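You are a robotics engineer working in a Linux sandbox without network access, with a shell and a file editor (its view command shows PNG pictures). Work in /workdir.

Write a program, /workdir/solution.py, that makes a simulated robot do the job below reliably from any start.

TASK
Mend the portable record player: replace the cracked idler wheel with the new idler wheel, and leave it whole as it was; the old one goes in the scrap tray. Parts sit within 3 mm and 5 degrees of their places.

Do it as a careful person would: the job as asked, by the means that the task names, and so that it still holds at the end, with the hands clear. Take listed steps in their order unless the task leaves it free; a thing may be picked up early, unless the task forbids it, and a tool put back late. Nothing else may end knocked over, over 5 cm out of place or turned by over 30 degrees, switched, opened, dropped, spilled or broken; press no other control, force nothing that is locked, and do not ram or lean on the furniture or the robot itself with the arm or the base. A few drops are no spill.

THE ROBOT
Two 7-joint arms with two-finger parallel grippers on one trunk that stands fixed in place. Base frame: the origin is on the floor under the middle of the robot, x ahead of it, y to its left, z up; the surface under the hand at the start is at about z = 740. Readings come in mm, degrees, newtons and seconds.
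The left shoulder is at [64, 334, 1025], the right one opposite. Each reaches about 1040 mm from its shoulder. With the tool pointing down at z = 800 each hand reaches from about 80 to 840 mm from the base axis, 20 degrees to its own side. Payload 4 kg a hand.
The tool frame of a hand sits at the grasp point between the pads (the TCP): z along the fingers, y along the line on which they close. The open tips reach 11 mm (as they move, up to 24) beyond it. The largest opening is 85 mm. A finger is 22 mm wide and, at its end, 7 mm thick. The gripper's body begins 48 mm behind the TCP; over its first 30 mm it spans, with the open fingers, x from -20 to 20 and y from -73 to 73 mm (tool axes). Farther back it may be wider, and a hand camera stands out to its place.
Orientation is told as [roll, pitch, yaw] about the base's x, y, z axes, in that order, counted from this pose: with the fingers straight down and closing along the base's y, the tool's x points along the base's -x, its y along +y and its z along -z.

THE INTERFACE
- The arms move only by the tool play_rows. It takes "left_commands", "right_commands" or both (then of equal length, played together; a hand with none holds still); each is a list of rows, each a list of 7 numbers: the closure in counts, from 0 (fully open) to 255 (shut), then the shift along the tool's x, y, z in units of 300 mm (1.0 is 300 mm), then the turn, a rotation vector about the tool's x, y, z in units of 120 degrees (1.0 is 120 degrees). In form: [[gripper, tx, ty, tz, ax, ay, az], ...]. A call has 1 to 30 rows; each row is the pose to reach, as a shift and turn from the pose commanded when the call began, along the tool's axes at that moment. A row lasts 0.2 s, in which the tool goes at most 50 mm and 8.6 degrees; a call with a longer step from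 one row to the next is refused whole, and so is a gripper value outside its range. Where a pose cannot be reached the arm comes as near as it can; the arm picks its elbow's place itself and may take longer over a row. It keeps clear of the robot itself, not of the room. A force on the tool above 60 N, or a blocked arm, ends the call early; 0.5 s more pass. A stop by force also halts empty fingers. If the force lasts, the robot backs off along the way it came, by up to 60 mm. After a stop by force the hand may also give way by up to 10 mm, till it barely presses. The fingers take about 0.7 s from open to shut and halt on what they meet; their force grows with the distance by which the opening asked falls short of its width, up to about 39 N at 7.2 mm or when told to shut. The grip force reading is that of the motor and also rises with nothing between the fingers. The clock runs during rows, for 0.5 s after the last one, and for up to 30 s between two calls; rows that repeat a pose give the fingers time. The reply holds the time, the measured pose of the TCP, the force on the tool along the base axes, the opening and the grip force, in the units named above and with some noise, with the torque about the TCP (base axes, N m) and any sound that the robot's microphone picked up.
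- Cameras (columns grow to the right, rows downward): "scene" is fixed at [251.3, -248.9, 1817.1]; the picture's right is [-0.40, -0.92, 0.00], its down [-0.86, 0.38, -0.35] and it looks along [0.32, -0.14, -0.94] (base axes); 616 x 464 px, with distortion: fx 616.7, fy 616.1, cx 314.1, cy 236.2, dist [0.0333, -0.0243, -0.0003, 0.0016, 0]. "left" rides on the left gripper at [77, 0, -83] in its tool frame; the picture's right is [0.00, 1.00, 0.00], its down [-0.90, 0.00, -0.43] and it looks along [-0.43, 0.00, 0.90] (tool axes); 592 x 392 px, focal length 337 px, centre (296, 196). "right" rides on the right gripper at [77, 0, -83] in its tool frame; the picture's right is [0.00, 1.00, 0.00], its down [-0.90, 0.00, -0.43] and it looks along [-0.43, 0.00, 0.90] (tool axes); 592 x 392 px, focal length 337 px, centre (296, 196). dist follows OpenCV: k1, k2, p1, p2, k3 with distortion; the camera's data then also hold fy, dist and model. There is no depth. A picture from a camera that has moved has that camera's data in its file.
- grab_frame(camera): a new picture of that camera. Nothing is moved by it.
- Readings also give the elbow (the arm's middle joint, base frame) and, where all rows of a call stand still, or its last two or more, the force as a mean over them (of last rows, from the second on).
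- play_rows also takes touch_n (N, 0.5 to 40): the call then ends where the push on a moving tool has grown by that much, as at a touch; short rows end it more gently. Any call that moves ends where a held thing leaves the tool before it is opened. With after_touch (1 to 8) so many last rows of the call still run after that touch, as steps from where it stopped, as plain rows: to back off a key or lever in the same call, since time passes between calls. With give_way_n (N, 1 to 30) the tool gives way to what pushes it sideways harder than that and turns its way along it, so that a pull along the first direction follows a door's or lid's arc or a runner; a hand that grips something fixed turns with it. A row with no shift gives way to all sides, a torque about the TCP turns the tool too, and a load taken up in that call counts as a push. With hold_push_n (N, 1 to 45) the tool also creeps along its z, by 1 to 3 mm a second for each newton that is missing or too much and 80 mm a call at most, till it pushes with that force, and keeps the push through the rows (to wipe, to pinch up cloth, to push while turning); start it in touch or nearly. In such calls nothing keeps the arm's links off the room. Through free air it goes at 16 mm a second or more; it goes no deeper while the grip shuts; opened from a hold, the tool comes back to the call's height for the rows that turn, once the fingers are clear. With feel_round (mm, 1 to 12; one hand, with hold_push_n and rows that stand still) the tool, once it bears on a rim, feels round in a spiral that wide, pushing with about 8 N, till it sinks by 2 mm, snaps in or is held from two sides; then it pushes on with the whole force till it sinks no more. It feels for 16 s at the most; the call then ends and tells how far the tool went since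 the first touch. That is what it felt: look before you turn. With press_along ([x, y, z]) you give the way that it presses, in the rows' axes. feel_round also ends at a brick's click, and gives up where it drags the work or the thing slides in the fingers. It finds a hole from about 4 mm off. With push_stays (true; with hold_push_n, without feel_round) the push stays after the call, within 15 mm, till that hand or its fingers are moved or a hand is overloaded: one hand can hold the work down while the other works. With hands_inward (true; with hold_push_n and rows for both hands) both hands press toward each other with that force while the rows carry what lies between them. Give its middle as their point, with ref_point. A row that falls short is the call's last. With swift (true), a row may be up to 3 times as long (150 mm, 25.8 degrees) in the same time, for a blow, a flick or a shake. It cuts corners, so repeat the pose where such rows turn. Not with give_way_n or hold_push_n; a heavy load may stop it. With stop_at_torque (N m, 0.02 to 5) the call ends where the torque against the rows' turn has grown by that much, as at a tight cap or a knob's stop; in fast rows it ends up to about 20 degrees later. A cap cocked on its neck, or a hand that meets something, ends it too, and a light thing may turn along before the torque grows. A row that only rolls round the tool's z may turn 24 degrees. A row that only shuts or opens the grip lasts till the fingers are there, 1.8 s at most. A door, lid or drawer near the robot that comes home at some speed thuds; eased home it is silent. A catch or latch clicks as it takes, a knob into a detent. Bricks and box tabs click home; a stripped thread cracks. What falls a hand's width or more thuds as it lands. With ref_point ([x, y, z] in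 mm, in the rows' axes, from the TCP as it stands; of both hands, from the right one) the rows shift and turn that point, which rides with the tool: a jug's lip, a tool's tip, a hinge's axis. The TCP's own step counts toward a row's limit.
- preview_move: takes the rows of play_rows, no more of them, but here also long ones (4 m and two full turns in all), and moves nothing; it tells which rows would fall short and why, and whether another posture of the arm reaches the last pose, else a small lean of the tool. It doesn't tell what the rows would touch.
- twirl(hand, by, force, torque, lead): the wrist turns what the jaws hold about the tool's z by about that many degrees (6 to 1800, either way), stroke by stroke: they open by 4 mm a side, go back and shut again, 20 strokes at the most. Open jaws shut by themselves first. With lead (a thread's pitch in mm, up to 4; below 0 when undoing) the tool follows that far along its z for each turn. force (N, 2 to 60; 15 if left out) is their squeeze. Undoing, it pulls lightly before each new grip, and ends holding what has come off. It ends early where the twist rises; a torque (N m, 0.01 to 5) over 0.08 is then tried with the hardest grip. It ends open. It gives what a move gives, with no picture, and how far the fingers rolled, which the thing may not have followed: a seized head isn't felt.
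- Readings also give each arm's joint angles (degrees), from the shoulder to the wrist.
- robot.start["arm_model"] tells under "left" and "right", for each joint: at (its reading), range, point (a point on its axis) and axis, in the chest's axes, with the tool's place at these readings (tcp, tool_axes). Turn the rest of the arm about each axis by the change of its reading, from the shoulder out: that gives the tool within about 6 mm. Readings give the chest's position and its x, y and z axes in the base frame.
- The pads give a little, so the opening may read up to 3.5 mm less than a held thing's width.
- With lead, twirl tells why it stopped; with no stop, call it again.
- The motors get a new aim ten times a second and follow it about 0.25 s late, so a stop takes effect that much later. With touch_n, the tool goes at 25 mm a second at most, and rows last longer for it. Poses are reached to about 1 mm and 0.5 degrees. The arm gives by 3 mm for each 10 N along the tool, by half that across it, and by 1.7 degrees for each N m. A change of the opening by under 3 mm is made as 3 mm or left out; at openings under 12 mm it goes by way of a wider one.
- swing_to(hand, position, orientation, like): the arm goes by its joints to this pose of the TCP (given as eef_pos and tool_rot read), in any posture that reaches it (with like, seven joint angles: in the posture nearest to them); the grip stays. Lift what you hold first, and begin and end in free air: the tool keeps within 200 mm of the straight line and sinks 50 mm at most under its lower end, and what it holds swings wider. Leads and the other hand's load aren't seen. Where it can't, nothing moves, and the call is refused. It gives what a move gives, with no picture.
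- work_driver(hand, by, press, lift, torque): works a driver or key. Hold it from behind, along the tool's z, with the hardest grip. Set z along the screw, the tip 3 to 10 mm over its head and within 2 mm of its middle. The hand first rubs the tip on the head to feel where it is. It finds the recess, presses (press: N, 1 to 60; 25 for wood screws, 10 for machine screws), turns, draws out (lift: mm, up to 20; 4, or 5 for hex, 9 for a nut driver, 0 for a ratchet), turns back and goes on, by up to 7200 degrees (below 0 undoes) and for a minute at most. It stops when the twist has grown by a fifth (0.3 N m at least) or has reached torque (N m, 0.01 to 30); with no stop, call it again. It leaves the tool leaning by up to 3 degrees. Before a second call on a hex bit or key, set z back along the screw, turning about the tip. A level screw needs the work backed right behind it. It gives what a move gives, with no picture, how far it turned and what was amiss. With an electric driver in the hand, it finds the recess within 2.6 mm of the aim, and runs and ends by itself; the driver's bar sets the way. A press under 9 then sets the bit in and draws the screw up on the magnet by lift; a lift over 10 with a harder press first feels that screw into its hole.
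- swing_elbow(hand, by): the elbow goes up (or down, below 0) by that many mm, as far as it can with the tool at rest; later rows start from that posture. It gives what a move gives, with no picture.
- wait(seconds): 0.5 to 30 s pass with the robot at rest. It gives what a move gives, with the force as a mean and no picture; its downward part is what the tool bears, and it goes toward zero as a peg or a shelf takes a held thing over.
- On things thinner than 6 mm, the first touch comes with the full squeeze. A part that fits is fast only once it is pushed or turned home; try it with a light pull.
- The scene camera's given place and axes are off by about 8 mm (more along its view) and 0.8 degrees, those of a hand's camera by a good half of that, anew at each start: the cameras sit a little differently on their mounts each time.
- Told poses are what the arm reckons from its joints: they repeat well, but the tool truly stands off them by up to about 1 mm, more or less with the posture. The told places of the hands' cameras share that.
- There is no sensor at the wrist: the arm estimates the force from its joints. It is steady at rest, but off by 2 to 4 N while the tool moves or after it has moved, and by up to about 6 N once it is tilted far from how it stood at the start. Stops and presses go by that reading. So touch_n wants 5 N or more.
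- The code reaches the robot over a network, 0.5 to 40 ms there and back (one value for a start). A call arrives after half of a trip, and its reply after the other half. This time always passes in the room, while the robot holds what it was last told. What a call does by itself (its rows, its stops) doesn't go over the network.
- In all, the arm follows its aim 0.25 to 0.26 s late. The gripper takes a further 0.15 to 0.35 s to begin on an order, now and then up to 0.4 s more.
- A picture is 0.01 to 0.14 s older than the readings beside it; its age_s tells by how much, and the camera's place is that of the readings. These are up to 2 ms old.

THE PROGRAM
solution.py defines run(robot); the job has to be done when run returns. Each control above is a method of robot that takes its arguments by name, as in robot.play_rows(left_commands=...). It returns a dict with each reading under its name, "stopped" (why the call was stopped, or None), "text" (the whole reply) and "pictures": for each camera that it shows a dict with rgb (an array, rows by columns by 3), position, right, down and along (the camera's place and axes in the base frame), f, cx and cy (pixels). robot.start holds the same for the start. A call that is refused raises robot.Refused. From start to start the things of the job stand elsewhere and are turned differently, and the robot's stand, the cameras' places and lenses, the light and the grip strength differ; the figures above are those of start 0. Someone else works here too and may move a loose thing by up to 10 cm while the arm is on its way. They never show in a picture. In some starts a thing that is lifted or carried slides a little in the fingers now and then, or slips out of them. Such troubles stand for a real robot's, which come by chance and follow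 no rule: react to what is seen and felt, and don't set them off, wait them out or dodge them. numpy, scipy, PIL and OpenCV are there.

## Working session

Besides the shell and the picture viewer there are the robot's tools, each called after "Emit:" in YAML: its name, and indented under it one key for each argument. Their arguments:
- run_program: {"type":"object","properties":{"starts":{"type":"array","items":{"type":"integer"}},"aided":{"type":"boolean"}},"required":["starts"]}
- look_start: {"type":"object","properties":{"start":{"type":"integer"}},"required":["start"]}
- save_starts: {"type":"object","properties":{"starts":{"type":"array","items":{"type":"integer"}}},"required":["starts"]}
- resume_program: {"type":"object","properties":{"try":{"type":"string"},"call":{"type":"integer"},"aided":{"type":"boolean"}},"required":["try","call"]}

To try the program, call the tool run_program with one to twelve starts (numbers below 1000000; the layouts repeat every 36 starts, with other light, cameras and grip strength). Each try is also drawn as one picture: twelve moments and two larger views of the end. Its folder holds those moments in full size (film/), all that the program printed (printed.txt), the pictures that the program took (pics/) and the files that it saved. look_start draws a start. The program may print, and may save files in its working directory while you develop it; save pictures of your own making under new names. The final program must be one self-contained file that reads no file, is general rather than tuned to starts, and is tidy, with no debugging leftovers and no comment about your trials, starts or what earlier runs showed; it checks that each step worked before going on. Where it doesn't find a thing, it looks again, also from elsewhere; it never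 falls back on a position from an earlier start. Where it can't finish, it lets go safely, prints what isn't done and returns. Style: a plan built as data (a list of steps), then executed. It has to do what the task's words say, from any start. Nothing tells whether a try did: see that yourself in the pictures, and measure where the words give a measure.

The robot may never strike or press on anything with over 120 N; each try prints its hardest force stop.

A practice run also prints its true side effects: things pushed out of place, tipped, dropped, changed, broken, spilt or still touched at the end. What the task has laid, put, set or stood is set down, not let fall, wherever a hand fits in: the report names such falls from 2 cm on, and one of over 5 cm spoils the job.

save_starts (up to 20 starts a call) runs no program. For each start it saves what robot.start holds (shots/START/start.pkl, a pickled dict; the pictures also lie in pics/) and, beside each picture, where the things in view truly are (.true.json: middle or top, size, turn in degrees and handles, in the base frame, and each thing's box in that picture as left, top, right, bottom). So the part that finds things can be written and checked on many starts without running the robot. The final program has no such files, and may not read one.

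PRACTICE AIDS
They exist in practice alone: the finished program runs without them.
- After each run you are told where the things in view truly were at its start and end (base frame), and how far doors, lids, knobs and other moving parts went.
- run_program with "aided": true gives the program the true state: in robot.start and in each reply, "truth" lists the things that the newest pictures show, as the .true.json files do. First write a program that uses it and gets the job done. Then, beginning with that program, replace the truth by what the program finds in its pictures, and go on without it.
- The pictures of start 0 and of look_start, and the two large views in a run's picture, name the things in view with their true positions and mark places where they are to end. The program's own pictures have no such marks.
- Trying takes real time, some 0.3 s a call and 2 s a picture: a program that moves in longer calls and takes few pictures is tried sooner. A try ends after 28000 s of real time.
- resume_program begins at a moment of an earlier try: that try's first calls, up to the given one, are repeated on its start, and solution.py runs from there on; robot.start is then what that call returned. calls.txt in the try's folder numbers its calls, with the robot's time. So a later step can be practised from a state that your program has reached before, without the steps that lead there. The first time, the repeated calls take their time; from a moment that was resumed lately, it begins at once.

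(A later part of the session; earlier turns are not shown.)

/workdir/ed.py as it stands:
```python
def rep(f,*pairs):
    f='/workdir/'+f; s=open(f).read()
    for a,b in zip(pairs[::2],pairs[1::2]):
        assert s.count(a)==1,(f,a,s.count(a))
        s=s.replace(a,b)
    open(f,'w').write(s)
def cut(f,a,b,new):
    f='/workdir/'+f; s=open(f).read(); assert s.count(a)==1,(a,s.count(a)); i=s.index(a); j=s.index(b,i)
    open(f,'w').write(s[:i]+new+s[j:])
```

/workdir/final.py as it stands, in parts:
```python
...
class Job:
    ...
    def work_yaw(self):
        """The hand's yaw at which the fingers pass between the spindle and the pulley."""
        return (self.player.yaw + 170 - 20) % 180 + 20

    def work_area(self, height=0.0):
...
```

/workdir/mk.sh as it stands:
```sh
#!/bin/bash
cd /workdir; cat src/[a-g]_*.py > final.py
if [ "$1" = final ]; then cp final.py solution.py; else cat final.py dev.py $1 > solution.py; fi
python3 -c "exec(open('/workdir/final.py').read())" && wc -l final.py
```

View /tmp/a.png

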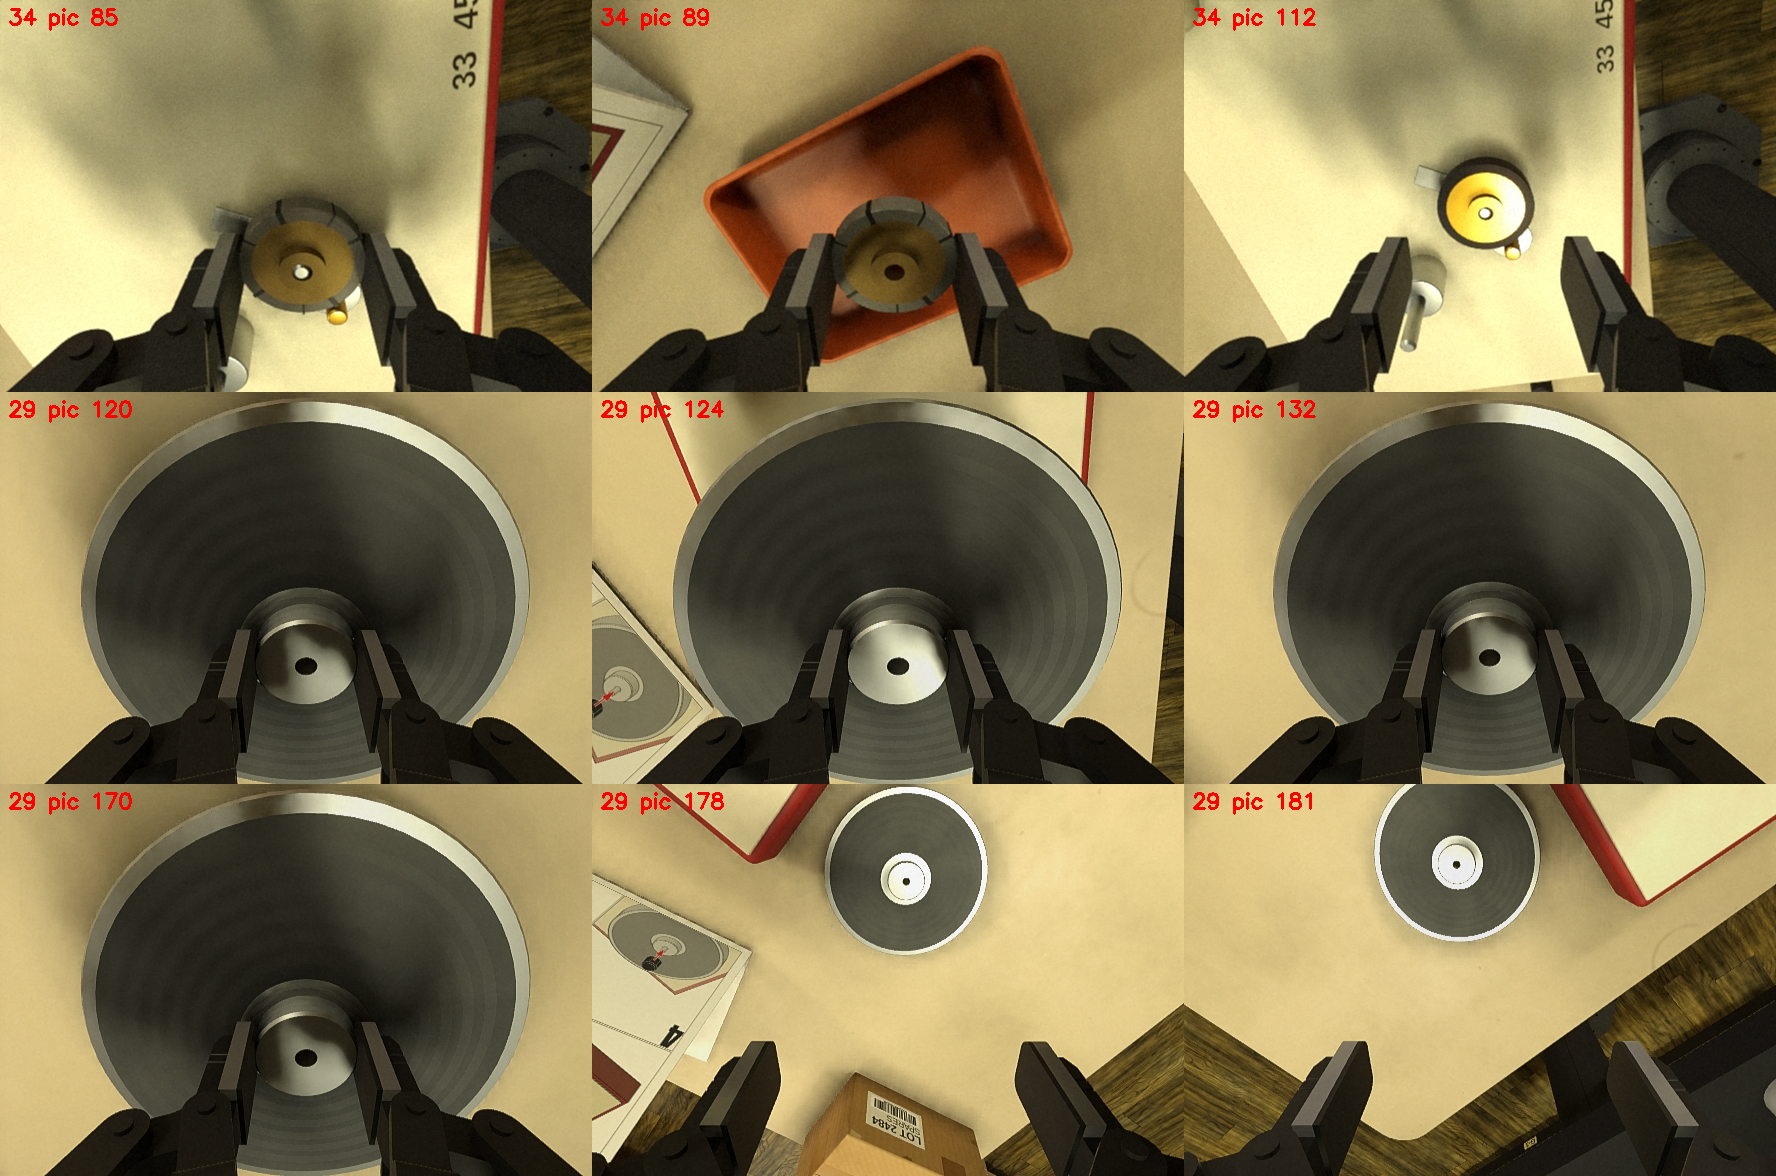

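View /tmp/b.png

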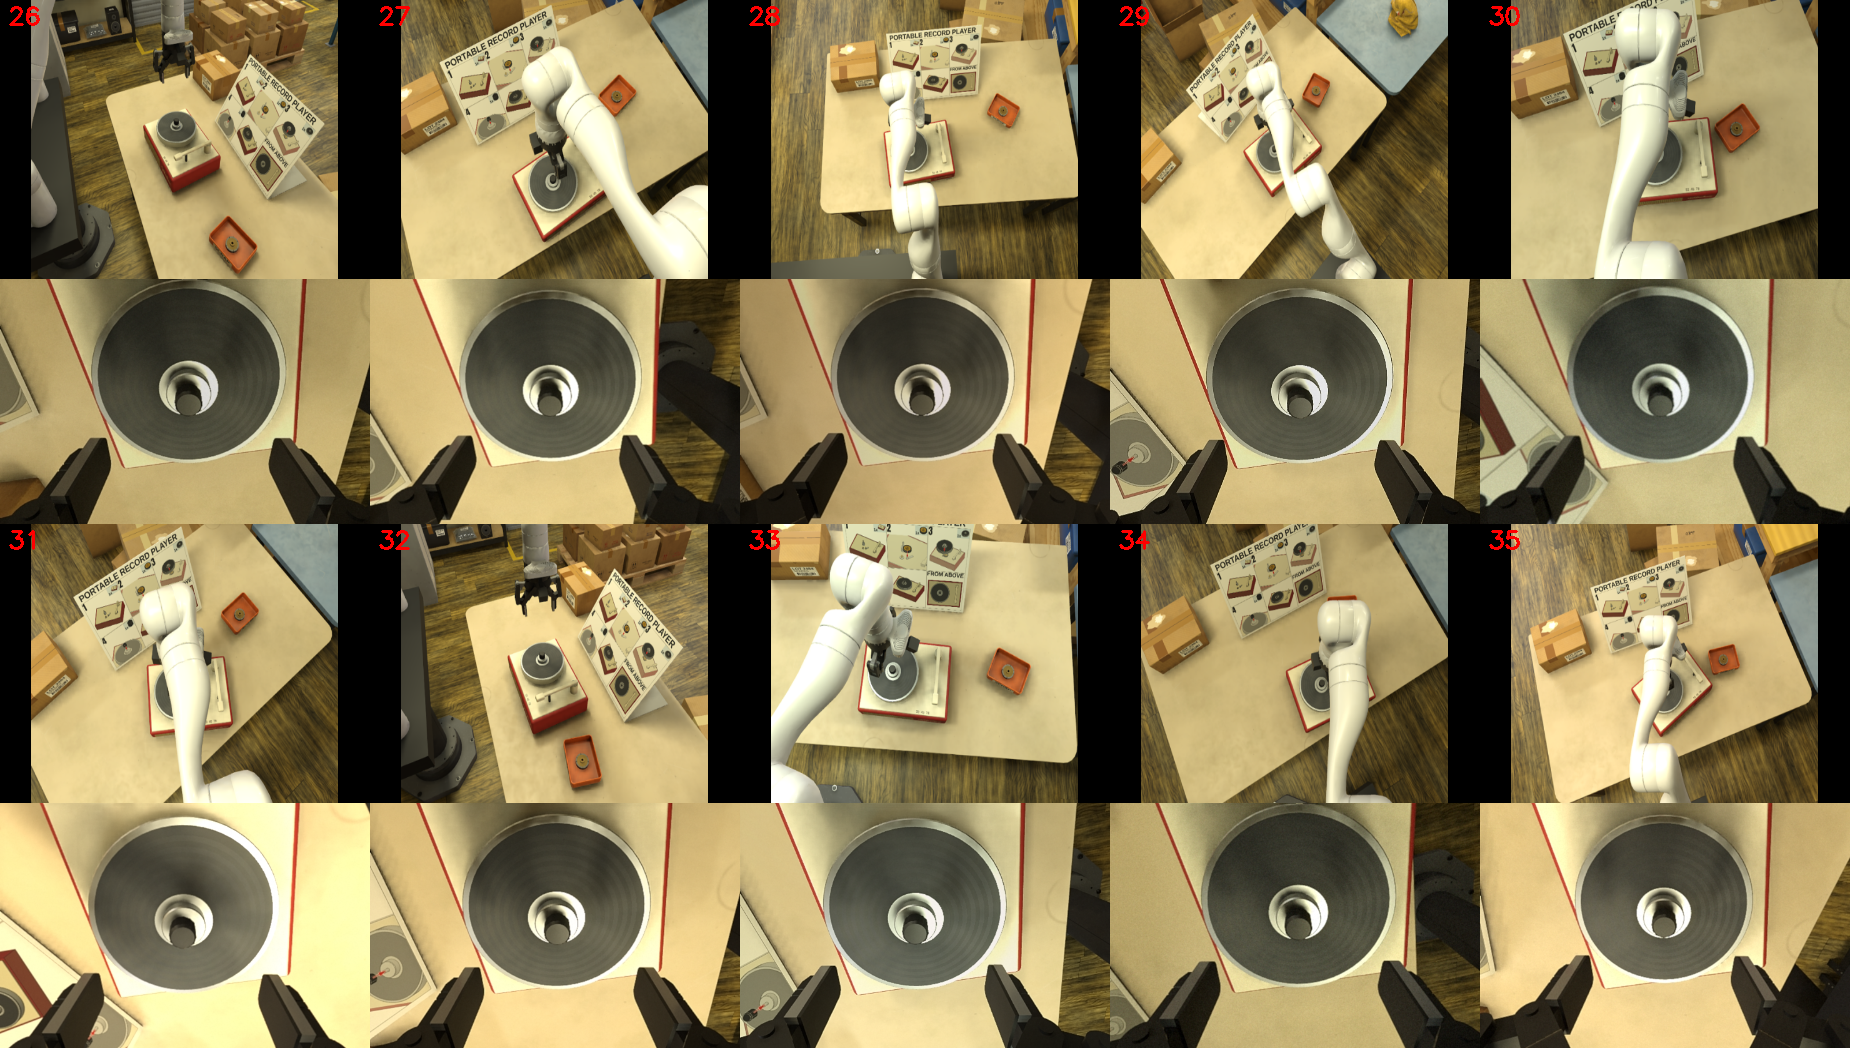

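```bash
cd /workdir; cp solution.py tested_v2.txt; rm -rf src_v2; cp -r src src_v2; cat > /tmp/p.py <<'E'
exec(open('/workdir/ed.py').read())
rep('src/f_job.py',
'''        """The hand's yaw at which the fingers pass between the spindle and the pulley."""
        return (self.player.yaw + 170 - 20) % 180 + 20
''','''        """The hand's yaw square to the player, at which the fingers pass clear of the spindle and the pulley."""
        return (self.player.yaw - 20) % 180 + 20
''')
E
python3 -c "exec(open('/tmp/p.py').read())"; ./mk.sh; diff final.py tested_v2.txt
```

```text
1378 final.py
851,852c851,852
<         """The hand's yaw square to the player, at which the fingers pass clear of the spindle and the pulley."""
<         return (self.player.yaw - 20) % 180 + 20
---
>         """The hand's yaw at which the fingers pass between the spindle and the pulley."""
>         return (self.player.yaw + 170 - 20) % 180 + 20
```

Emit:
run_program:
  starts: [27,28,29,30,73,75,77,81,82,86,87,95]
  aided: true

```text
start 27: the program ran to its end; ended at 272 s after 134 calls; force stops 0; side effects: none; picture: runs/032_start27/film.png
truly, at the start (base frame, mm): portable record player middle [516.0, -318.0, 801.0], turned -84.0 degrees; new idler wheel middle [681.0, -254.0, 746.0], turned 6.0 degrees; silver platter middle [517.0, -278.0, 835.0], turned -84.0 degrees; spindle cap middle [517.0, -278.0, 861.0], turned -84.0 degrees; idler scrap top [702.0, -661.0, 744.0], turned -73.0 degrees
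truly, at the end (base frame, mm): portable record player middle [516.0, -318.0, 801.0], turned -84.0 degrees; new idler wheel middle [481.0, -321.0, 825.0], turned 80.0 degrees; silver platter middle [517.0, -278.0, 835.0], turned -84.0 degrees; spindle cap middle [517.0, -278.0, 861.0], turned -84.0 degrees; cracked idler wheel middle [702.0, -661.0, 750.0], turned -140.0 degrees; idler scrap top [702.0, -661.0, 744.0], turned -73.0 degrees; leaflet middle [894.0, -283.0, 873.0], turned -86.0 degrees
  slid cap [ 0.4 -0.  -2.4] 0.0
The player is mended and whole; the old wheel is in the scrap tray.

start 28: the program ran to its end; ended at 333 s after 159 calls; force stops 0; side effects: none; picture: runs/032_start28/film.png
truly, at the start (base frame, mm): portable record player middle [524.0, -318.0, 801.0], turned -83.0 degrees; new idler wheel middle [710.0, -301.0, 746.0], turned 119.0 degrees; silver platter middle [524.0, -278.0, 835.0], turned -83.0 degrees; spindle cap middle [524.0, -278.0, 861.0], turned -83.0 degrees; idler scrap top [692.0, -739.0, 744.0], turned -124.0 degrees
truly, at the end (base frame, mm): portable record player middle [524.0, -318.0, 801.0], turned -83.0 degrees; new idler wheel middle [489.0, -322.0, 825.0], turned -162.0 degrees; silver platter middle [524.0, -278.0, 835.0], turned -88.0 degrees; spindle cap middle [525.0, -278.0, 861.0], turned -83.0 degrees; cracked idler wheel middle [692.0, -740.0, 750.0], turned -50.0 degrees; idler scrap top [692.0, -739.0, 744.0], turned -124.0 degrees; leaflet middle [869.0, -412.0, 873.0], turned -88.0 degrees
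  slid cap [ 0.2 -0.1 -3.5] 0.1
put the platter back: the part has slipped out of the fingers
  inspect platter  [485.3 -13.5 739.7] err [-0.3  0.5  0.3] tilt 0/0
The player is mended and whole; the old wheel is in the scrap tray.

start 29: the program ran to its end; ended at 279 s after 136 calls; force stops 0; side effects: none; picture: runs/032_start29/film.png
truly, at the start (base frame, mm): portable record player middle [583.0, -455.0, 801.0], turned -95.0 degrees; new idler wheel middle [516.0, -210.0, 746.0], turned 62.0 degrees; silver platter middle [592.0, -416.0, 835.0], turned -95.0 degrees; spindle cap middle [592.0, -416.0, 861.0], turned -95.0 degrees; idler scrap top [671.0, -771.0, 744.0], turned -73.0 degrees
truly, at the end (base frame, mm): portable record player middle [583.0, -455.0, 801.0], turned -95.0 degrees; new idler wheel middle [548.0, -452.0, 825.0], turned 62.0 degrees; silver platter middle [592.0, -416.0, 835.0], turned -92.0 degrees; spindle cap middle [592.0, -416.0, 861.0], turned -95.0 degrees; cracked idler wheel middle [671.0, -771.0, 750.0], turned -10.0 degrees; idler scrap top [671.0, -771.0, 744.0], turned -73.0 degrees; leaflet middle [935.0, -484.0, 873.0], turned -83.0 degrees
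  slid platter [ 0.2 -0.   6. ] 0.2
The player is mended and whole; the old wheel is in the scrap tray.

start 30: the program ran to its end; ended at 279 s after 136 calls; force stops 0; side effects: none; picture: runs/032_start30/film.png
truly, at the start (base frame, mm): portable record player middle [614.0, -404.0, 801.0], turned -99.0 degrees; new idler wheel middle [688.0, -165.0, 746.0], turned -66.0 degrees; silver platter middle [625.0, -365.0, 835.0], turned -99.0 degrees; spindle cap middle [625.0, -365.0, 861.0], turned -99.0 degrees; idler scrap top [661.0, -665.0, 744.0], turned -70.0 degrees
truly, at the end (base frame, mm): portable record player middle [614.0, -404.0, 801.0], turned -99.0 degrees; new idler wheel middle [580.0, -398.0, 825.0], turned -67.0 degrees; silver platter middle [626.0, -365.0, 835.0], turned -99.0 degrees; spindle cap middle [625.0, -365.0, 861.0], turned -99.0 degrees; cracked idler wheel middle [660.0, -666.0, 750.0], turned -124.0 degrees; idler scrap top [661.0, -665.0, 744.0], turned -70.0 degrees; leaflet middle [920.0, -380.0, 873.0], turned -79.0 degrees; scrap tray middle [661.0, -665.0, 755.0], turned -70.0 degrees
The player is mended and whole; the old wheel is in the scrap tray.

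start 73: the program ran to its end; ended at 278 s after 136 calls; force stops 0; side effects: none; picture: runs/032_start73/film.png
truly, at the start (base frame, mm): portable record player middle [558.0, -484.0, 801.0], turned -118.0 degrees; new idler wheel middle [634.0, -217.0, 746.0], turned 16.0 degrees; silver platter middle [582.0, -451.0, 835.0], turned -118.0 degrees; spindle cap middle [582.0, -451.0, 861.0], turned -118.0 degrees; idler scrap top [618.0, -836.0, 744.0], turned -60.0 degrees
truly, at the end (base frame, mm): portable record player middle [559.0, -484.0, 801.0], turned -118.0 degrees; new idler wheel middle [528.0, -468.0, 825.0], turned 18.0 degrees; silver platter middle [582.0, -451.0, 835.0], turned -119.0 degrees; spindle cap middle [582.0, -451.0, 861.0], turned -118.0 degrees; cracked idler wheel middle [618.0, -836.0, 750.0], turned -170.0 degrees; idler scrap top [618.0, -836.0, 744.0], turned -60.0 degrees; leaflet middle [890.0, -437.0, 873.0], turned -96.0 degrees
  slid new wheel [ 0.1 -0.  -1.1] 0.1
  ! stopped in row 3 (right hand): it sank and bears again, or is held from two sides; the commanded pose is now the measure ['the right tool went since the first touch: [-0.1, -0.6, -11.6]']
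  slid platter [0.1 0.1 2.9] 0.1
  slid cap [ 0.4 -0.  -2.9] 0.1
The player is mended and whole; the old wheel is in the scrap tray.

start 75: the program ran to its end; ended at 379 s after 178 calls; force stops 0; side effects: none; picture: runs/032_start75/film.png
truly, at the start (base frame, mm): portable record player middle [627.0, -427.0, 801.0], turned -120.0 degrees; new idler wheel middle [672.0, -118.0, 746.0], turned 19.0 degrees; silver platter middle [651.0, -394.0, 835.0], turned -120.0 degrees; spindle cap middle [651.0, -394.0, 861.0], turned -120.0 degrees; idler scrap top [616.0, -761.0, 744.0], turned -100.0 degrees
truly, at the end (base frame, mm): portable record player middle [627.0, -427.0, 801.0], turned -120.0 degrees; new idler wheel middle [597.0, -409.0, 825.0], turned 19.0 degrees; silver platter middle [651.0, -395.0, 835.0], turned -122.0 degrees; spindle cap middle [651.0, -394.0, 861.0], turned -120.0 degrees; cracked idler wheel middle [616.0, -762.0, 750.0], turned -169.0 degrees; idler scrap top [616.0, -761.0, 744.0], turned -100.0 degrees; leaflet middle [912.0, -485.0, 873.0], turned -90.0 degrees
put the platter back: the platter isn't where it was
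  inspect platter  [515.7 -95.1 739.4] err [0.3 0.1 0.6] tilt 0/0
put the platter back: the part has slipped out of the fingers
  inspect platter  [ 553.2 -133.9  739.4] err [-0.2 -0.1  0.6] tilt 0/0
The player is mended and whole; the old wheel is in the scrap tray.

start 77: the program ran to its end; ended at 274 s after 136 calls; force stops 0; side effects: none; picture: runs/032_start77/film.png
truly, at the start (base frame, mm): portable record player middle [619.0, -524.0, 801.0], turned -48.0 degrees; new idler wheel middle [670.0, -122.0, 746.0], turned -86.0 degrees; silver platter middle [596.0, -491.0, 835.0], turned -48.0 degrees; spindle cap middle [596.0, -491.0, 861.0], turned -48.0 degrees; idler scrap top [673.0, -854.0, 744.0], turned -102.0 degrees
truly, at the end (base frame, mm): portable record player middle [619.0, -524.0, 801.0], turned -48.0 degrees; new idler wheel middle [593.0, -548.0, 825.0], turned -86.0 degrees; silver platter middle [595.0, -491.0, 835.0], turned -47.0 degrees; spindle cap middle [596.0, -491.0, 861.0], turned -48.0 degrees; cracked idler wheel middle [674.0, -856.0, 750.0], turned -50.0 degrees; idler scrap top [673.0, -854.0, 744.0], turned -102.0 degrees; leaflet middle [953.0, -416.0, 873.0], turned -89.0 degrees
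  ! stopped in row 3 (right hand): it sank and bears again, or is held from two sides; the commanded pose is now the measure ['the right tool went since the first touch: [-0.3, -0.2, -11.4]']
  slid platter [0.  0.  5.1] 0.2
The player is mended and whole; the old wheel is in the scrap tray.

start 81: the program ran to its end; ended at 369 s after 163 calls; force stops 0; side effects: none; picture: runs/032_start81/film.png
truly, at the start (base frame, mm): portable record player middle [559.0, -557.0, 801.0], turned -65.0 degrees; new idler wheel middle [661.0, -201.0, 746.0], turned -123.0 degrees; silver platter middle [546.0, -519.0, 835.0], turned -65.0 degrees; spindle cap middle [546.0, -519.0, 861.0], turned -65.0 degrees; idler scrap top [564.0, -825.0, 744.0], turned -87.0 degrees
truly, at the end (base frame, mm): portable record player middle [559.0, -557.0, 801.0], turned -64.0 degrees; new idler wheel middle [527.0, -572.0, 825.0], turned -123.0 degrees; silver platter middle [546.0, -519.0, 835.0], turned -64.0 degrees; spindle cap middle [546.0, -519.0, 861.0], turned -64.0 degrees; cracked idler wheel middle [566.0, -825.0, 750.0], turned -41.0 degrees; idler scrap top [564.0, -826.0, 744.0], turned -87.0 degrees; leaflet middle [856.0, -519.0, 873.0], turned -91.0 degrees; scrap tray middle [564.0, -826.0, 755.0], turned -87.0 degrees
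lift the platter off and lay it aside: the part has slipped out of the fingers
  inspect platter  [ 488.3 -253.2  739.7] err [0.7 0.2 0.3] tilt 0/0
put the platter back: the platter isn't where it was
  inspect platter  [ 576.2 -208.5  739.7] err [-0.2  0.5  0.3] tilt 0/0
The player is mended and whole; the old wheel is in the scrap tray.

start 82: the program ran to its end; ended at 330 s after 149 calls; force stops 0; side effects: none; picture: runs/032_start82/film.png
truly, at the start (base frame, mm): portable record player middle [604.0, -506.0, 801.0], turned -136.0 degrees; new idler wheel middle [571.0, -206.0, 746.0], turned 64.0 degrees; silver platter middle [636.0, -482.0, 835.0], turned -136.0 degrees; spindle cap middle [636.0, -482.0, 861.0], turned -136.0 degrees; idler scrap top [679.0, -801.0, 744.0], turned -128.0 degrees
truly, at the end (base frame, mm): portable record player middle [604.0, -506.0, 801.0], turned -135.0 degrees; new idler wheel middle [579.0, -481.0, 825.0], turned 64.0 degrees; silver platter middle [636.0, -482.0, 835.0], turned -129.0 degrees; spindle cap middle [636.0, -482.0, 861.0], turned -136.0 degrees; cracked idler wheel middle [680.0, -803.0, 750.0], turned -70.0 degrees; idler scrap top [679.0, -801.0, 744.0], turned -128.0 degrees; leaflet middle [934.0, -452.0, 873.0], turned -82.0 degrees; scrap tray middle [679.0, -801.0, 755.0], turned -128.0 degrees
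  ! stopped in row 3 (right hand): it sank and bears again, or is held from two sides; the commanded pose is now the measure ['the right tool went since the first touch: [-0.3, 0.7, -11.5]']
  slid platter [0.2 0.  5. ] 0.2
put the platter back: the part has slipped out of the fingers
  inspect platter  [ 636.5 -482.1  818.2] err [-0.5  0.1 -0.2] tilt 0/0
The player is mended and whole; the old wheel is in the scrap tray.

start 86: the program ran to its end; ended at 306 s after 150 calls; force stops 0; side effects: none; picture: runs/032_start86/film.png
truly, at the start (base frame, mm): portable record player middle [634.0, -337.0, 801.0], turned -121.0 degrees; new idler wheel middle [820.0, -2.0, 746.0], turned -2.0 degrees; silver platter middle [659.0, -305.0, 835.0], turned -121.0 degrees; spindle cap middle [659.0, -305.0, 861.0], turned -121.0 degrees; idler scrap top [694.0, -633.0, 744.0], turned -58.0 degrees
truly, at the end (base frame, mm): portable record player middle [634.0, -337.0, 801.0], turned -121.0 degrees; new idler wheel middle [604.0, -319.0, 825.0], turned -2.0 degrees; silver platter middle [659.0, -305.0, 835.0], turned -120.0 degrees; spindle cap middle [659.0, -305.0, 861.0], turned -121.0 degrees; cracked idler wheel middle [695.0, -634.0, 750.0], turned -120.0 degrees; idler scrap top [695.0, -633.0, 744.0], turned -58.0 degrees; leaflet middle [933.0, -387.0, 873.0], turned -89.0 degrees; scrap tray middle [695.0, -633.0, 755.0], turned -58.0 degrees
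fit the new wheel: the new wheel sat askew in the hand and has to be taken afresh
The player is mended and whole; the old wheel is in the scrap tray.

start 87: the program ran to its end; ended at 399 s after 176 calls; force stops 0; side effects: none; picture: runs/032_start87/film.png
truly, at the start (base frame, mm): portable record player middle [498.0, -525.0, 801.0], turned -93.0 degrees; new idler wheel middle [650.0, -256.0, 746.0], turned 120.0 degrees; silver platter middle [505.0, -485.0, 835.0], turned -93.0 degrees; spindle cap middle [505.0, -485.0, 861.0], turned -93.0 degrees; idler scrap top [555.0, -793.0, 744.0], turned -109.0 degrees
truly, at the end (base frame, mm): portable record player middle [497.0, -525.0, 801.0], turned -93.0 degrees; new idler wheel middle [462.0, -523.0, 825.0], turned 135.0 degrees; silver platter middle [505.0, -485.0, 835.0], turned -93.0 degrees; spindle cap middle [504.0, -485.0, 861.0], turned -91.0 degrees; cracked idler wheel middle [557.0, -794.0, 750.0], turned -43.0 degrees; idler scrap top [555.0, -793.0, 744.0], turned -109.0 degrees; leaflet middle [804.0, -551.0, 873.0], turned -90.0 degrees; scrap tray middle [555.0, -793.0, 755.0], turned -109.0 degrees
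  slid cap [0.6 0.1 5.9] 0.0
fit the new wheel: the part has slipped out of the fingers
  inspect new wheel  [ 649.7 -256.7  739.7] err [ 0.3 -0.3 -0.2] tilt 0/0
put the cap back: the cap isn't where it was
  inspect cap  [ 340.  -725.7  739.7] err [-0.  -0.3 -0.2] tilt 0/0
The player is mended and whole; the old wheel is in the scrap tray.

start 95: the program ran to its end; ended at 280 s after 138 calls; force stops 0; side effects: none; picture: runs/032_start95/film.png
truly, at the start (base frame, mm): portable record player middle [573.0, -489.0, 801.0], turned -113.0 degrees; new idler wheel middle [647.0, -147.0, 746.0], turned -93.0 degrees; silver platter middle [593.0, -454.0, 835.0], turned -113.0 degrees; spindle cap middle [593.0, -454.0, 861.0], turned -113.0 degrees; idler scrap top [622.0, -775.0, 744.0], turned -71.0 degrees
truly, at the end (base frame, mm): portable record player middle [572.0, -489.0, 801.0], turned -112.0 degrees; new idler wheel middle [539.0, -475.0, 825.0], turned -94.0 degrees; silver platter middle [592.0, -454.0, 835.0], turned -112.0 degrees; spindle cap middle [592.0, -454.0, 861.0], turned -113.0 degrees; cracked idler wheel middle [623.0, -775.0, 750.0], turned -141.0 degrees; idler scrap top [623.0, -775.0, 744.0], turned -71.0 degrees; leaflet middle [926.0, -426.0, 873.0], turned -92.0 degrees; scrap tray middle [623.0, -775.0, 755.0], turned -71.0 degrees
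  slid platter [ 0.1 -0.1  3.4] 0.1
  ! stopped in row 3 (right hand): it sank and bears again, or is held from two sides; the commanded pose is now the measure ['the right tool went since the first touch: [-2.1, 0.0, 0.1]']
The player is mended and whole; the old wheel is in the scrap tray.
```

```bash
cd /workdir; ./mk.sh final; cmp final.py solution.py && echo "clean build in place"; grep -c -i -E "truth|pickle|open\(" solution.py; awk 'length>120' solution.py | wc -l; ls runs | sed 's/.*start//' | sort -n | uniq | tr '\n' ' '; echo; ls shots | sort -n | tr '\n' ' '
```

```text
1378 final.py
clean build in place
0
0
0 1 2 3 4 5 6 7 8 9 10 11 12 13 14 15 16 17 18 19 20 21 22 23 24 25 26 27 28 29 30 31 32 33 34 35 36 37 38 39 40 41 42 43 44 45 46 47 48 49 50 51 55 56 57 58 59 60 61 72 73 74 75 76 77 78 79 80 81 82 83 84 85 86 87 88 89 90 91 92 93 94 95 
0 1 2 3 4 5 6 7 8 9 10 11 12 13 14 15 16 17 18 19 20 21 22 23 24 25 
```

Emit:
run_program:
  starts: [5001,5005,5008,5012,5015,5019,5022,5026,5030,5034]

```text
start 5001: the program ran to its end; ended at 278 s after 135 calls; force stops 0; side effects: none; picture: runs/033_start5001/film.png
truly, at the start (base frame, mm): portable record player middle [575.0, -415.0, 801.0], turned -92.0 degrees; new idler wheel middle [667.0, -178.0, 746.0], turned -66.0 degrees; silver platter middle [581.0, -376.0, 835.0], turned -92.0 degrees; spindle cap middle [581.0, -376.0, 861.0], turned -92.0 degrees; idler scrap top [628.0, -777.0, 744.0], turned -113.0 degrees
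truly, at the end (base frame, mm): portable record player middle [574.0, -415.0, 801.0], turned -92.0 degrees; new idler wheel middle [539.0, -414.0, 825.0], turned -66.0 degrees; silver platter middle [581.0, -375.0, 835.0], turned -92.0 degrees; spindle cap middle [580.0, -376.0, 861.0], turned -92.0 degrees; cracked idler wheel middle [628.0, -778.0, 750.0], turned -50.0 degrees; idler scrap top [628.0, -777.0, 744.0], turned -113.0 degrees; leaflet middle [909.0, -402.0, 873.0], turned -90.0 degrees
The player is mended and whole; the old wheel is in the scrap tray.

start 5005: the program ran to its end; ended at 276 s after 138 calls; force stops 0; side effects: none; picture: runs/033_start5005/film.png
truly, at the start (base frame, mm): portable record player middle [558.0, -484.0, 801.0], turned -118.0 degrees; new idler wheel middle [634.0, -217.0, 746.0], turned 16.0 degrees; silver platter middle [582.0, -451.0, 835.0], turned -118.0 degrees; spindle cap middle [582.0, -451.0, 861.0], turned -118.0 degrees; idler scrap top [618.0, -836.0, 744.0], turned -60.0 degrees; scrap tray middle [618.0, -836.0, 755.0], turned -60.0 degrees
truly, at the end (base frame, mm): portable record player middle [558.0, -484.0, 801.0], turned -118.0 degrees; new idler wheel middle [528.0, -467.0, 825.0], turned 17.0 degrees; silver platter middle [581.0, -451.0, 835.0], turned -111.0 degrees; spindle cap middle [581.0, -451.0, 861.0], turned -117.0 degrees; cracked idler wheel middle [617.0, -837.0, 750.0], turned -170.0 degrees; idler scrap top [618.0, -836.0, 744.0], turned -60.0 degrees; leaflet middle [890.0, -437.0, 873.0], turned -96.0 degrees
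The player is mended and whole; the old wheel is in the scrap tray.

start 5008: the program ran to its end; ended at 321 s after 149 calls; force stops 0; side effects: none; picture: runs/033_start5008/film.png
truly, at the start (base frame, mm): portable record player middle [599.0, -421.0, 801.0], turned -40.0 degrees; new idler wheel middle [596.0, -75.0, 746.0], turned 31.0 degrees; silver platter middle [571.0, -391.0, 835.0], turned -40.0 degrees; spindle cap middle [572.0, -391.0, 861.0], turned -40.0 degrees; idler scrap top [600.0, -771.0, 744.0], turned -117.0 degrees
truly, at the end (base frame, mm): portable record player middle [599.0, -421.0, 801.0], turned -40.0 degrees; new idler wheel middle [576.0, -447.0, 825.0], turned 31.0 degrees; silver platter middle [572.0, -391.0, 835.0], turned -42.0 degrees; spindle cap middle [572.0, -391.0, 861.0], turned -41.0 degrees; cracked idler wheel middle [603.0, -772.0, 750.0], turned -40.0 degrees; idler scrap top [600.0, -771.0, 744.0], turned -117.0 degrees; leaflet middle [947.0, -403.0, 873.0], turned -92.0 degrees
put the platter back: the platter isn't where it was
The player is mended and whole; the old wheel is in the scrap tray.

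start 5012: the program ran to its end; ended at 300 s after 141 calls; force stops 0; side effects: none; picture: runs/033_start5012/film.png
truly, at the start (base frame, mm): portable record player middle [597.0, -290.0, 801.0], turned -147.0 degrees; new idler wheel middle [697.0, -49.0, 746.0], turned -86.0 degrees; silver platter middle [634.0, -272.0, 835.0], turned -147.0 degrees; spindle cap middle [634.0, -272.0, 861.0], turned -147.0 degrees; idler scrap top [746.0, -660.0, 744.0], turned -101.0 degrees; scrap tray middle [746.0, -660.0, 755.0], turned -101.0 degrees
truly, at the end (base frame, mm): portable record player middle [595.0, -290.0, 801.0], turned -147.0 degrees; new idler wheel middle [576.0, -261.0, 825.0], turned -92.0 degrees; silver platter middle [632.0, -272.0, 835.0], turned -148.0 degrees; spindle cap middle [631.0, -272.0, 861.0], turned -147.0 degrees; cracked idler wheel middle [747.0, -660.0, 750.0], turned -160.0 degrees; idler scrap top [746.0, -660.0, 744.0], turned -101.0 degrees; leaflet middle [941.0, -342.0, 873.0], turned -95.0 degrees
The player is mended and whole; the old wheel is in the scrap tray.

start 5015: the program ran to its end; ended at 393 s after 177 calls; force stops 0; side effects: none; picture: runs/033_start5015/film.png
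truly, at the start (base frame, mm): portable record player middle [514.0, -500.0, 801.0], turned -97.0 degrees; new idler wheel middle [661.0, -162.0, 746.0], turned 10.0 degrees; silver platter middle [524.0, -461.0, 835.0], turned -97.0 degrees; spindle cap middle [524.0, -461.0, 861.0], turned -97.0 degrees; idler scrap top [542.0, -801.0, 744.0], turned -115.0 degrees; leaflet middle [788.0, -549.0, 873.0], turned -85.0 degrees; scrap tray middle [542.0, -801.0, 755.0], turned -115.0 degrees
truly, at the end (base frame, mm): portable record player middle [514.0, -500.0, 801.0], turned -97.0 degrees; new idler wheel middle [479.0, -496.0, 825.0], turned 47.0 degrees; silver platter middle [524.0, -462.0, 835.0], turned -93.0 degrees; spindle cap middle [524.0, -461.0, 861.0], turned -97.0 degrees; cracked idler wheel middle [543.0, -802.0, 750.0], turned -69.0 degrees; idler scrap top [541.0, -801.0, 744.0], turned -115.0 degrees; leaflet middle [788.0, -549.0, 873.0], turned -85.0 degrees; scrap tray middle [541.0, -801.0, 755.0], turned -115.0 degrees
fit the new wheel: the new wheel isn't where it was
put the platter back: the part has slipped out of the fingers
The player is mended and whole; the old wheel is in the scrap tray.

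start 5019: the program ran to its end; ended at 275 s after 135 calls; force stops 0; side effects: none; picture: runs/033_start5019/film.png
truly, at the start (base frame, mm): portable record player middle [498.0, -525.0, 801.0], turned -93.0 degrees; new idler wheel middle [650.0, -256.0, 746.0], turned 120.0 degrees; silver platter middle [505.0, -486.0, 835.0], turned -93.0 degrees; spindle cap middle [505.0, -486.0, 861.0], turned -93.0 degrees; idler scrap top [554.0, -794.0, 744.0], turned -109.0 degrees; spares carton middle [865.0, -70.0, 795.0], turned -86.0 degrees
truly, at the end (base frame, mm): portable record player middle [497.0, -525.0, 801.0], turned -93.0 degrees; new idler wheel middle [463.0, -523.0, 825.0], turned 124.0 degrees; silver platter middle [505.0, -485.0, 835.0], turned -93.0 degrees; spindle cap middle [505.0, -485.0, 861.0], turned -93.0 degrees; cracked idler wheel middle [556.0, -794.0, 750.0], turned -50.0 degrees; idler scrap top [554.0, -794.0, 744.0], turned -109.0 degrees; leaflet middle [804.0, -552.0, 873.0], turned -90.0 degrees; scrap tray middle [554.0, -794.0, 755.0], turned -109.0 degrees
The player is mended and whole; the old wheel is in the scrap tray.

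start 5022: the program ran to its end; ended at 277 s after 137 calls; force stops 0; side effects: none; picture: runs/033_start5022/film.png
truly, at the start (base frame, mm): portable record player middle [604.0, -411.0, 801.0], turned -119.0 degrees; new idler wheel middle [616.0, -137.0, 746.0], turned -124.0 degrees; silver platter middle [627.0, -378.0, 835.0], turned -119.0 degrees; spindle cap middle [627.0, -378.0, 861.0], turned -119.0 degrees; idler scrap top [730.0, -739.0, 744.0], turned -53.0 degrees
truly, at the end (base frame, mm): portable record player middle [602.0, -410.0, 801.0], turned -118.0 degrees; new idler wheel middle [572.0, -394.0, 825.0], turned -124.0 degrees; silver platter middle [626.0, -378.0, 835.0], turned -118.0 degrees; spindle cap middle [626.0, -378.0, 861.0], turned -119.0 degrees; cracked idler wheel middle [731.0, -739.0, 750.0], turned -160.0 degrees; idler scrap top [730.0, -739.0, 744.0], turned -53.0 degrees; leaflet middle [936.0, -334.0, 873.0], turned -86.0 degrees
The player is mended and whole; the old wheel is in the scrap tray.

start 5026: the program ran to its end; ended at 278 s after 137 calls; force stops 0; side effects: none; picture: runs/033_start5026/film.png
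truly, at the start (base frame, mm): portable record player middle [500.0, -492.0, 801.0], turned -114.0 degrees; new idler wheel middle [668.0, -177.0, 746.0], turned 112.0 degrees; silver platter middle [520.0, -458.0, 835.0], turned -114.0 degrees; spindle cap middle [520.0, -458.0, 861.0], turned -114.0 degrees; idler scrap top [542.0, -820.0, 744.0], turned -65.0 degrees; scrap tray middle [542.0, -820.0, 755.0], turned -65.0 degrees; spares carton middle [865.0, -20.0, 795.0], turned -86.0 degrees; leaflet middle [823.0, -563.0, 873.0], turned -84.0 degrees
truly, at the end (base frame, mm): portable record player middle [499.0, -492.0, 801.0], turned -114.0 degrees; new idler wheel middle [467.0, -479.0, 825.0], turned 111.0 degrees; silver platter middle [520.0, -458.0, 835.0], turned -114.0 degrees; spindle cap middle [520.0, -458.0, 861.0], turned -114.0 degrees; cracked idler wheel middle [542.0, -821.0, 750.0], turned -130.0 degrees; idler scrap top [542.0, -820.0, 744.0], turned -65.0 degrees; leaflet middle [823.0, -563.0, 873.0], turned -84.0 degrees
The player is mended and whole; the old wheel is in the scrap tray.

start 5030: the program ran to its end; ended at 310 s after 151 calls; force stops 0; side effects: none; picture: runs/033_start5030/film.png
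truly, at the start (base frame, mm): portable record player middle [612.0, -302.0, 801.0], turned -86.0 degrees; new idler wheel middle [780.0, -248.0, 746.0], turned -45.0 degrees; silver platter middle [614.0, -262.0, 835.0], turned -86.0 degrees; spindle cap middle [614.0, -262.0, 861.0], turned -86.0 degrees; idler scrap top [629.0, -701.0, 744.0], turned -73.0 degrees
truly, at the end (base frame, mm): portable record player middle [612.0, -302.0, 801.0], turned -86.0 degrees; new idler wheel middle [577.0, -305.0, 825.0], turned -44.0 degrees; silver platter middle [614.0, -263.0, 835.0], turned -86.0 degrees; spindle cap middle [614.0, -262.0, 861.0], turned -87.0 degrees; cracked idler wheel middle [629.0, -701.0, 750.0], turned -130.0 degrees; idler scrap top [629.0, -701.0, 744.0], turned -73.0 degrees; leaflet middle [930.0, -418.0, 873.0], turned -91.0 degrees
fit the new wheel: the new wheel sat askew in the hand and has to be taken afresh
The player is mended and whole; the old wheel is in the scrap tray.

start 5034: the program ran to its end; ended at 275 s after 136 calls; force stops 0; side effects: none; picture: runs/033_start5034/film.png
truly, at the start (base frame, mm): portable record player middle [614.0, -403.0, 801.0], turned -99.0 degrees; new idler wheel middle [688.0, -164.0, 746.0], turned -66.0 degrees; silver platter middle [625.0, -365.0, 835.0], turned -99.0 degrees; spindle cap middle [625.0, -365.0, 861.0], turned -99.0 degrees; idler scrap top [661.0, -665.0, 744.0], turned -70.0 degrees
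truly, at the end (base frame, mm): portable record player middle [614.0, -403.0, 801.0], turned -99.0 degrees; new idler wheel middle [580.0, -398.0, 825.0], turned -66.0 degrees; silver platter middle [625.0, -365.0, 835.0], turned -99.0 degrees; spindle cap middle [625.0, -365.0, 861.0], turned -99.0 degrees; cracked idler wheel middle [661.0, -666.0, 750.0], turned -120.0 degrees; idler scrap top [661.0, -665.0, 744.0], turned -70.0 degrees; leaflet middle [920.0, -380.0, 873.0], turned -79.0 degrees; scrap tray middle [661.0, -665.0, 755.0], turned -70.0 degrees
The player is mended and whole; the old wheel is in the scrap tray.
```

```bash
cd /workdir; python3 - <<'E'
import cv2,glob,numpy as np
S=[5001,5005,5008,5012,5015,5019,5022,5026,5030,5034]
ims=[]
for s in S:
    fs=sorted(glob.glob(f'runs/033_start{s}/pics/*_right.png'))
    e=cv2.resize(cv2.imread(fs[-1]),(370,245)); sc=cv2.resize(cv2.imread(sorted(glob.glob(f'runs/033_start{s}/film/*.png'))[-1]),(370,279))
    cv2.putText(sc,str(s),(8,24),0,0.8,(0,0,255),2); ims.append(np.vstack([sc,e]))
cv2.imwrite('/tmp/b.png',np.vstack([np.hstack(ims[:5]),np.hstack(ims[5:])]))
# player yaw at end, player middle start/end, wheel, platter, cap at end, spins of platter and cap
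D={5001:(-92,(575,-415),(574,-415),(539,-414),(581,-375),(580,-376),-92,-92),
5005:(-118,(558,-484),(558,-484),(528,-467),(581,-451),(581,-451),-111,-117),
5008:(-40,(599,-421),(599,-421),(576,-447),(572,-391),(572,-391),-42,-41),
5012:(-147,(597,-290),(595,-290),(576,-261),(632,-272),(631,-272),-148,-147),
5015:(-97,(514,-500),(514,-500),(479,-496),(524,-462),(524,-461),-93,-97),
5019:(-93,(498,-525),(497,-525),(463,-523),(505,-485),(505,-485),-93,-93),
5022:(-118,(604,-411),(602,-410),(572,-394),(626,-378),(626,-378),-118,-119),
5026:(-114,(500,-492),(499,-492),(467,-479),(520,-458),(520,-458),-114,-114),
5030:(-86,(612,-302),(612,-302),(577,-305),(614,-263),(614,-262),-86,-87),
5034:(-99,(614,-403),(614,-403),(580,-398),(625,-365),(625,-365),-99,-99)}
for s,(y,p0,p1,w,pl,c,yp,yc) in D.items():
    t=np.radians(y); R=np.array([[np.cos(t),-np.sin(t)],[np.sin(t),np.cos(t)]]); sp=np.array(p1,float)-R@[40,-5]; n=np.linalg.norm
    print(s,'wheel %.1f platter %.1f cap %.1f | player moved %.1f | spin platter %d cap %d'%(n(sp+R@[40,-40]-w),n(sp-pl),n(sp-c),n(np.subtract(p0,p1)),yp-y,yc-y))
E
cmp runs/033_start5001/solution.py solution.py && echo "solution.py is the one tried"
```

```text
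5001 wheel 0.2 platter 0.6 cap 0.9 | player moved 1.0 | spin platter 0 cap 0
5005 wheel 1.1 platter 0.2 cap 0.2 | player moved 0.0 | spin platter 7 cap 1
5008 wheel 1.0 platter 0.6 cap 0.6 | player moved 0.0 | spin platter -2 cap -1
5012 wheel 0.4 platter 0.8 cap 0.5 | player moved 2.0 | spin platter -1 cap 0
5015 wheel 0.4 platter 1.1 cap 0.2 | player moved 0.0 | spin platter 4 cap 0
5019 wheel 1.0 platter 1.0 cap 1.0 | player moved 1.0 | spin platter 0 cap 0
5022 wheel 1.0 platter 1.3 cap 1.3 | player moved 2.2 | spin platter 0 cap -1
5026 wheel 1.2 platter 0.5 cap 0.5 | player moved 1.0 | spin platter 0 cap 0
5030 wheel 0.6 platter 1.3 cap 0.3 | player moved 0.0 | spin platter 0 cap -1
5034 wheel 0.7 platter 0.8 cap 0.8 | player moved 0.0 | spin platter 0 cap 0
solution.py is the one tried
```

View /tmp/b.png

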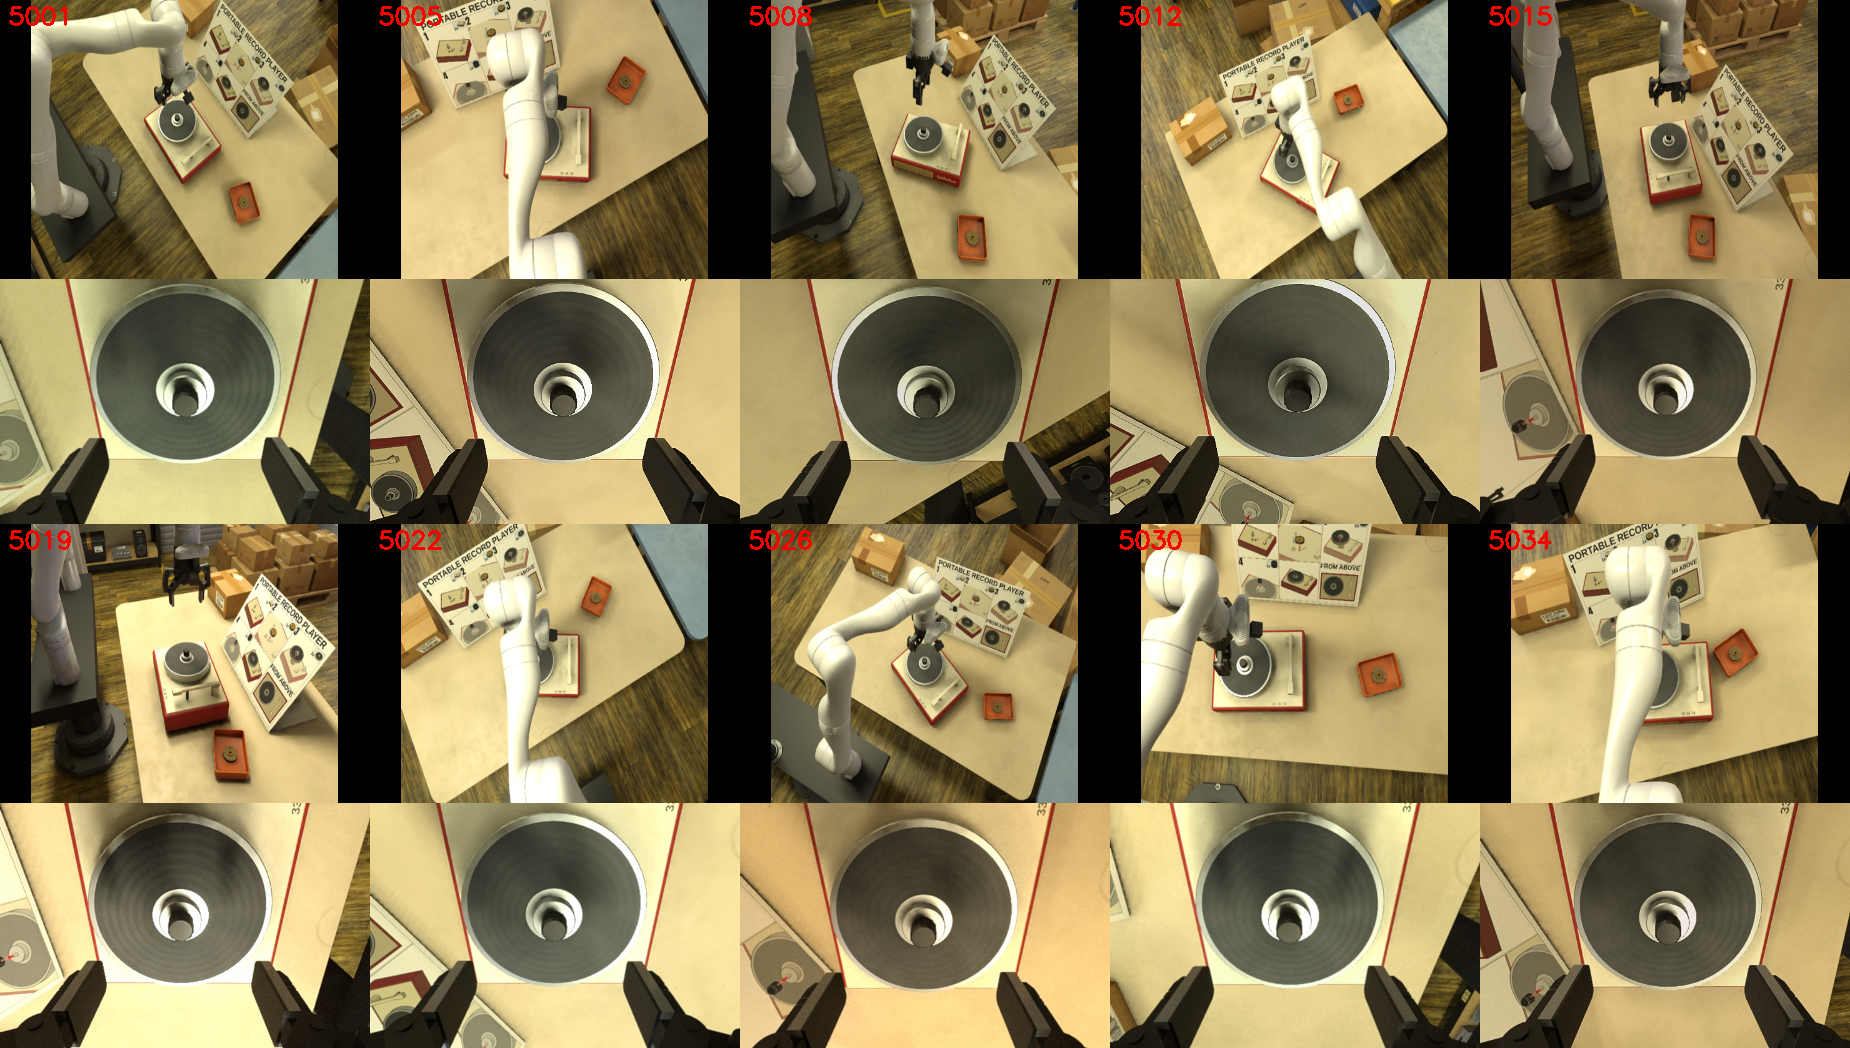

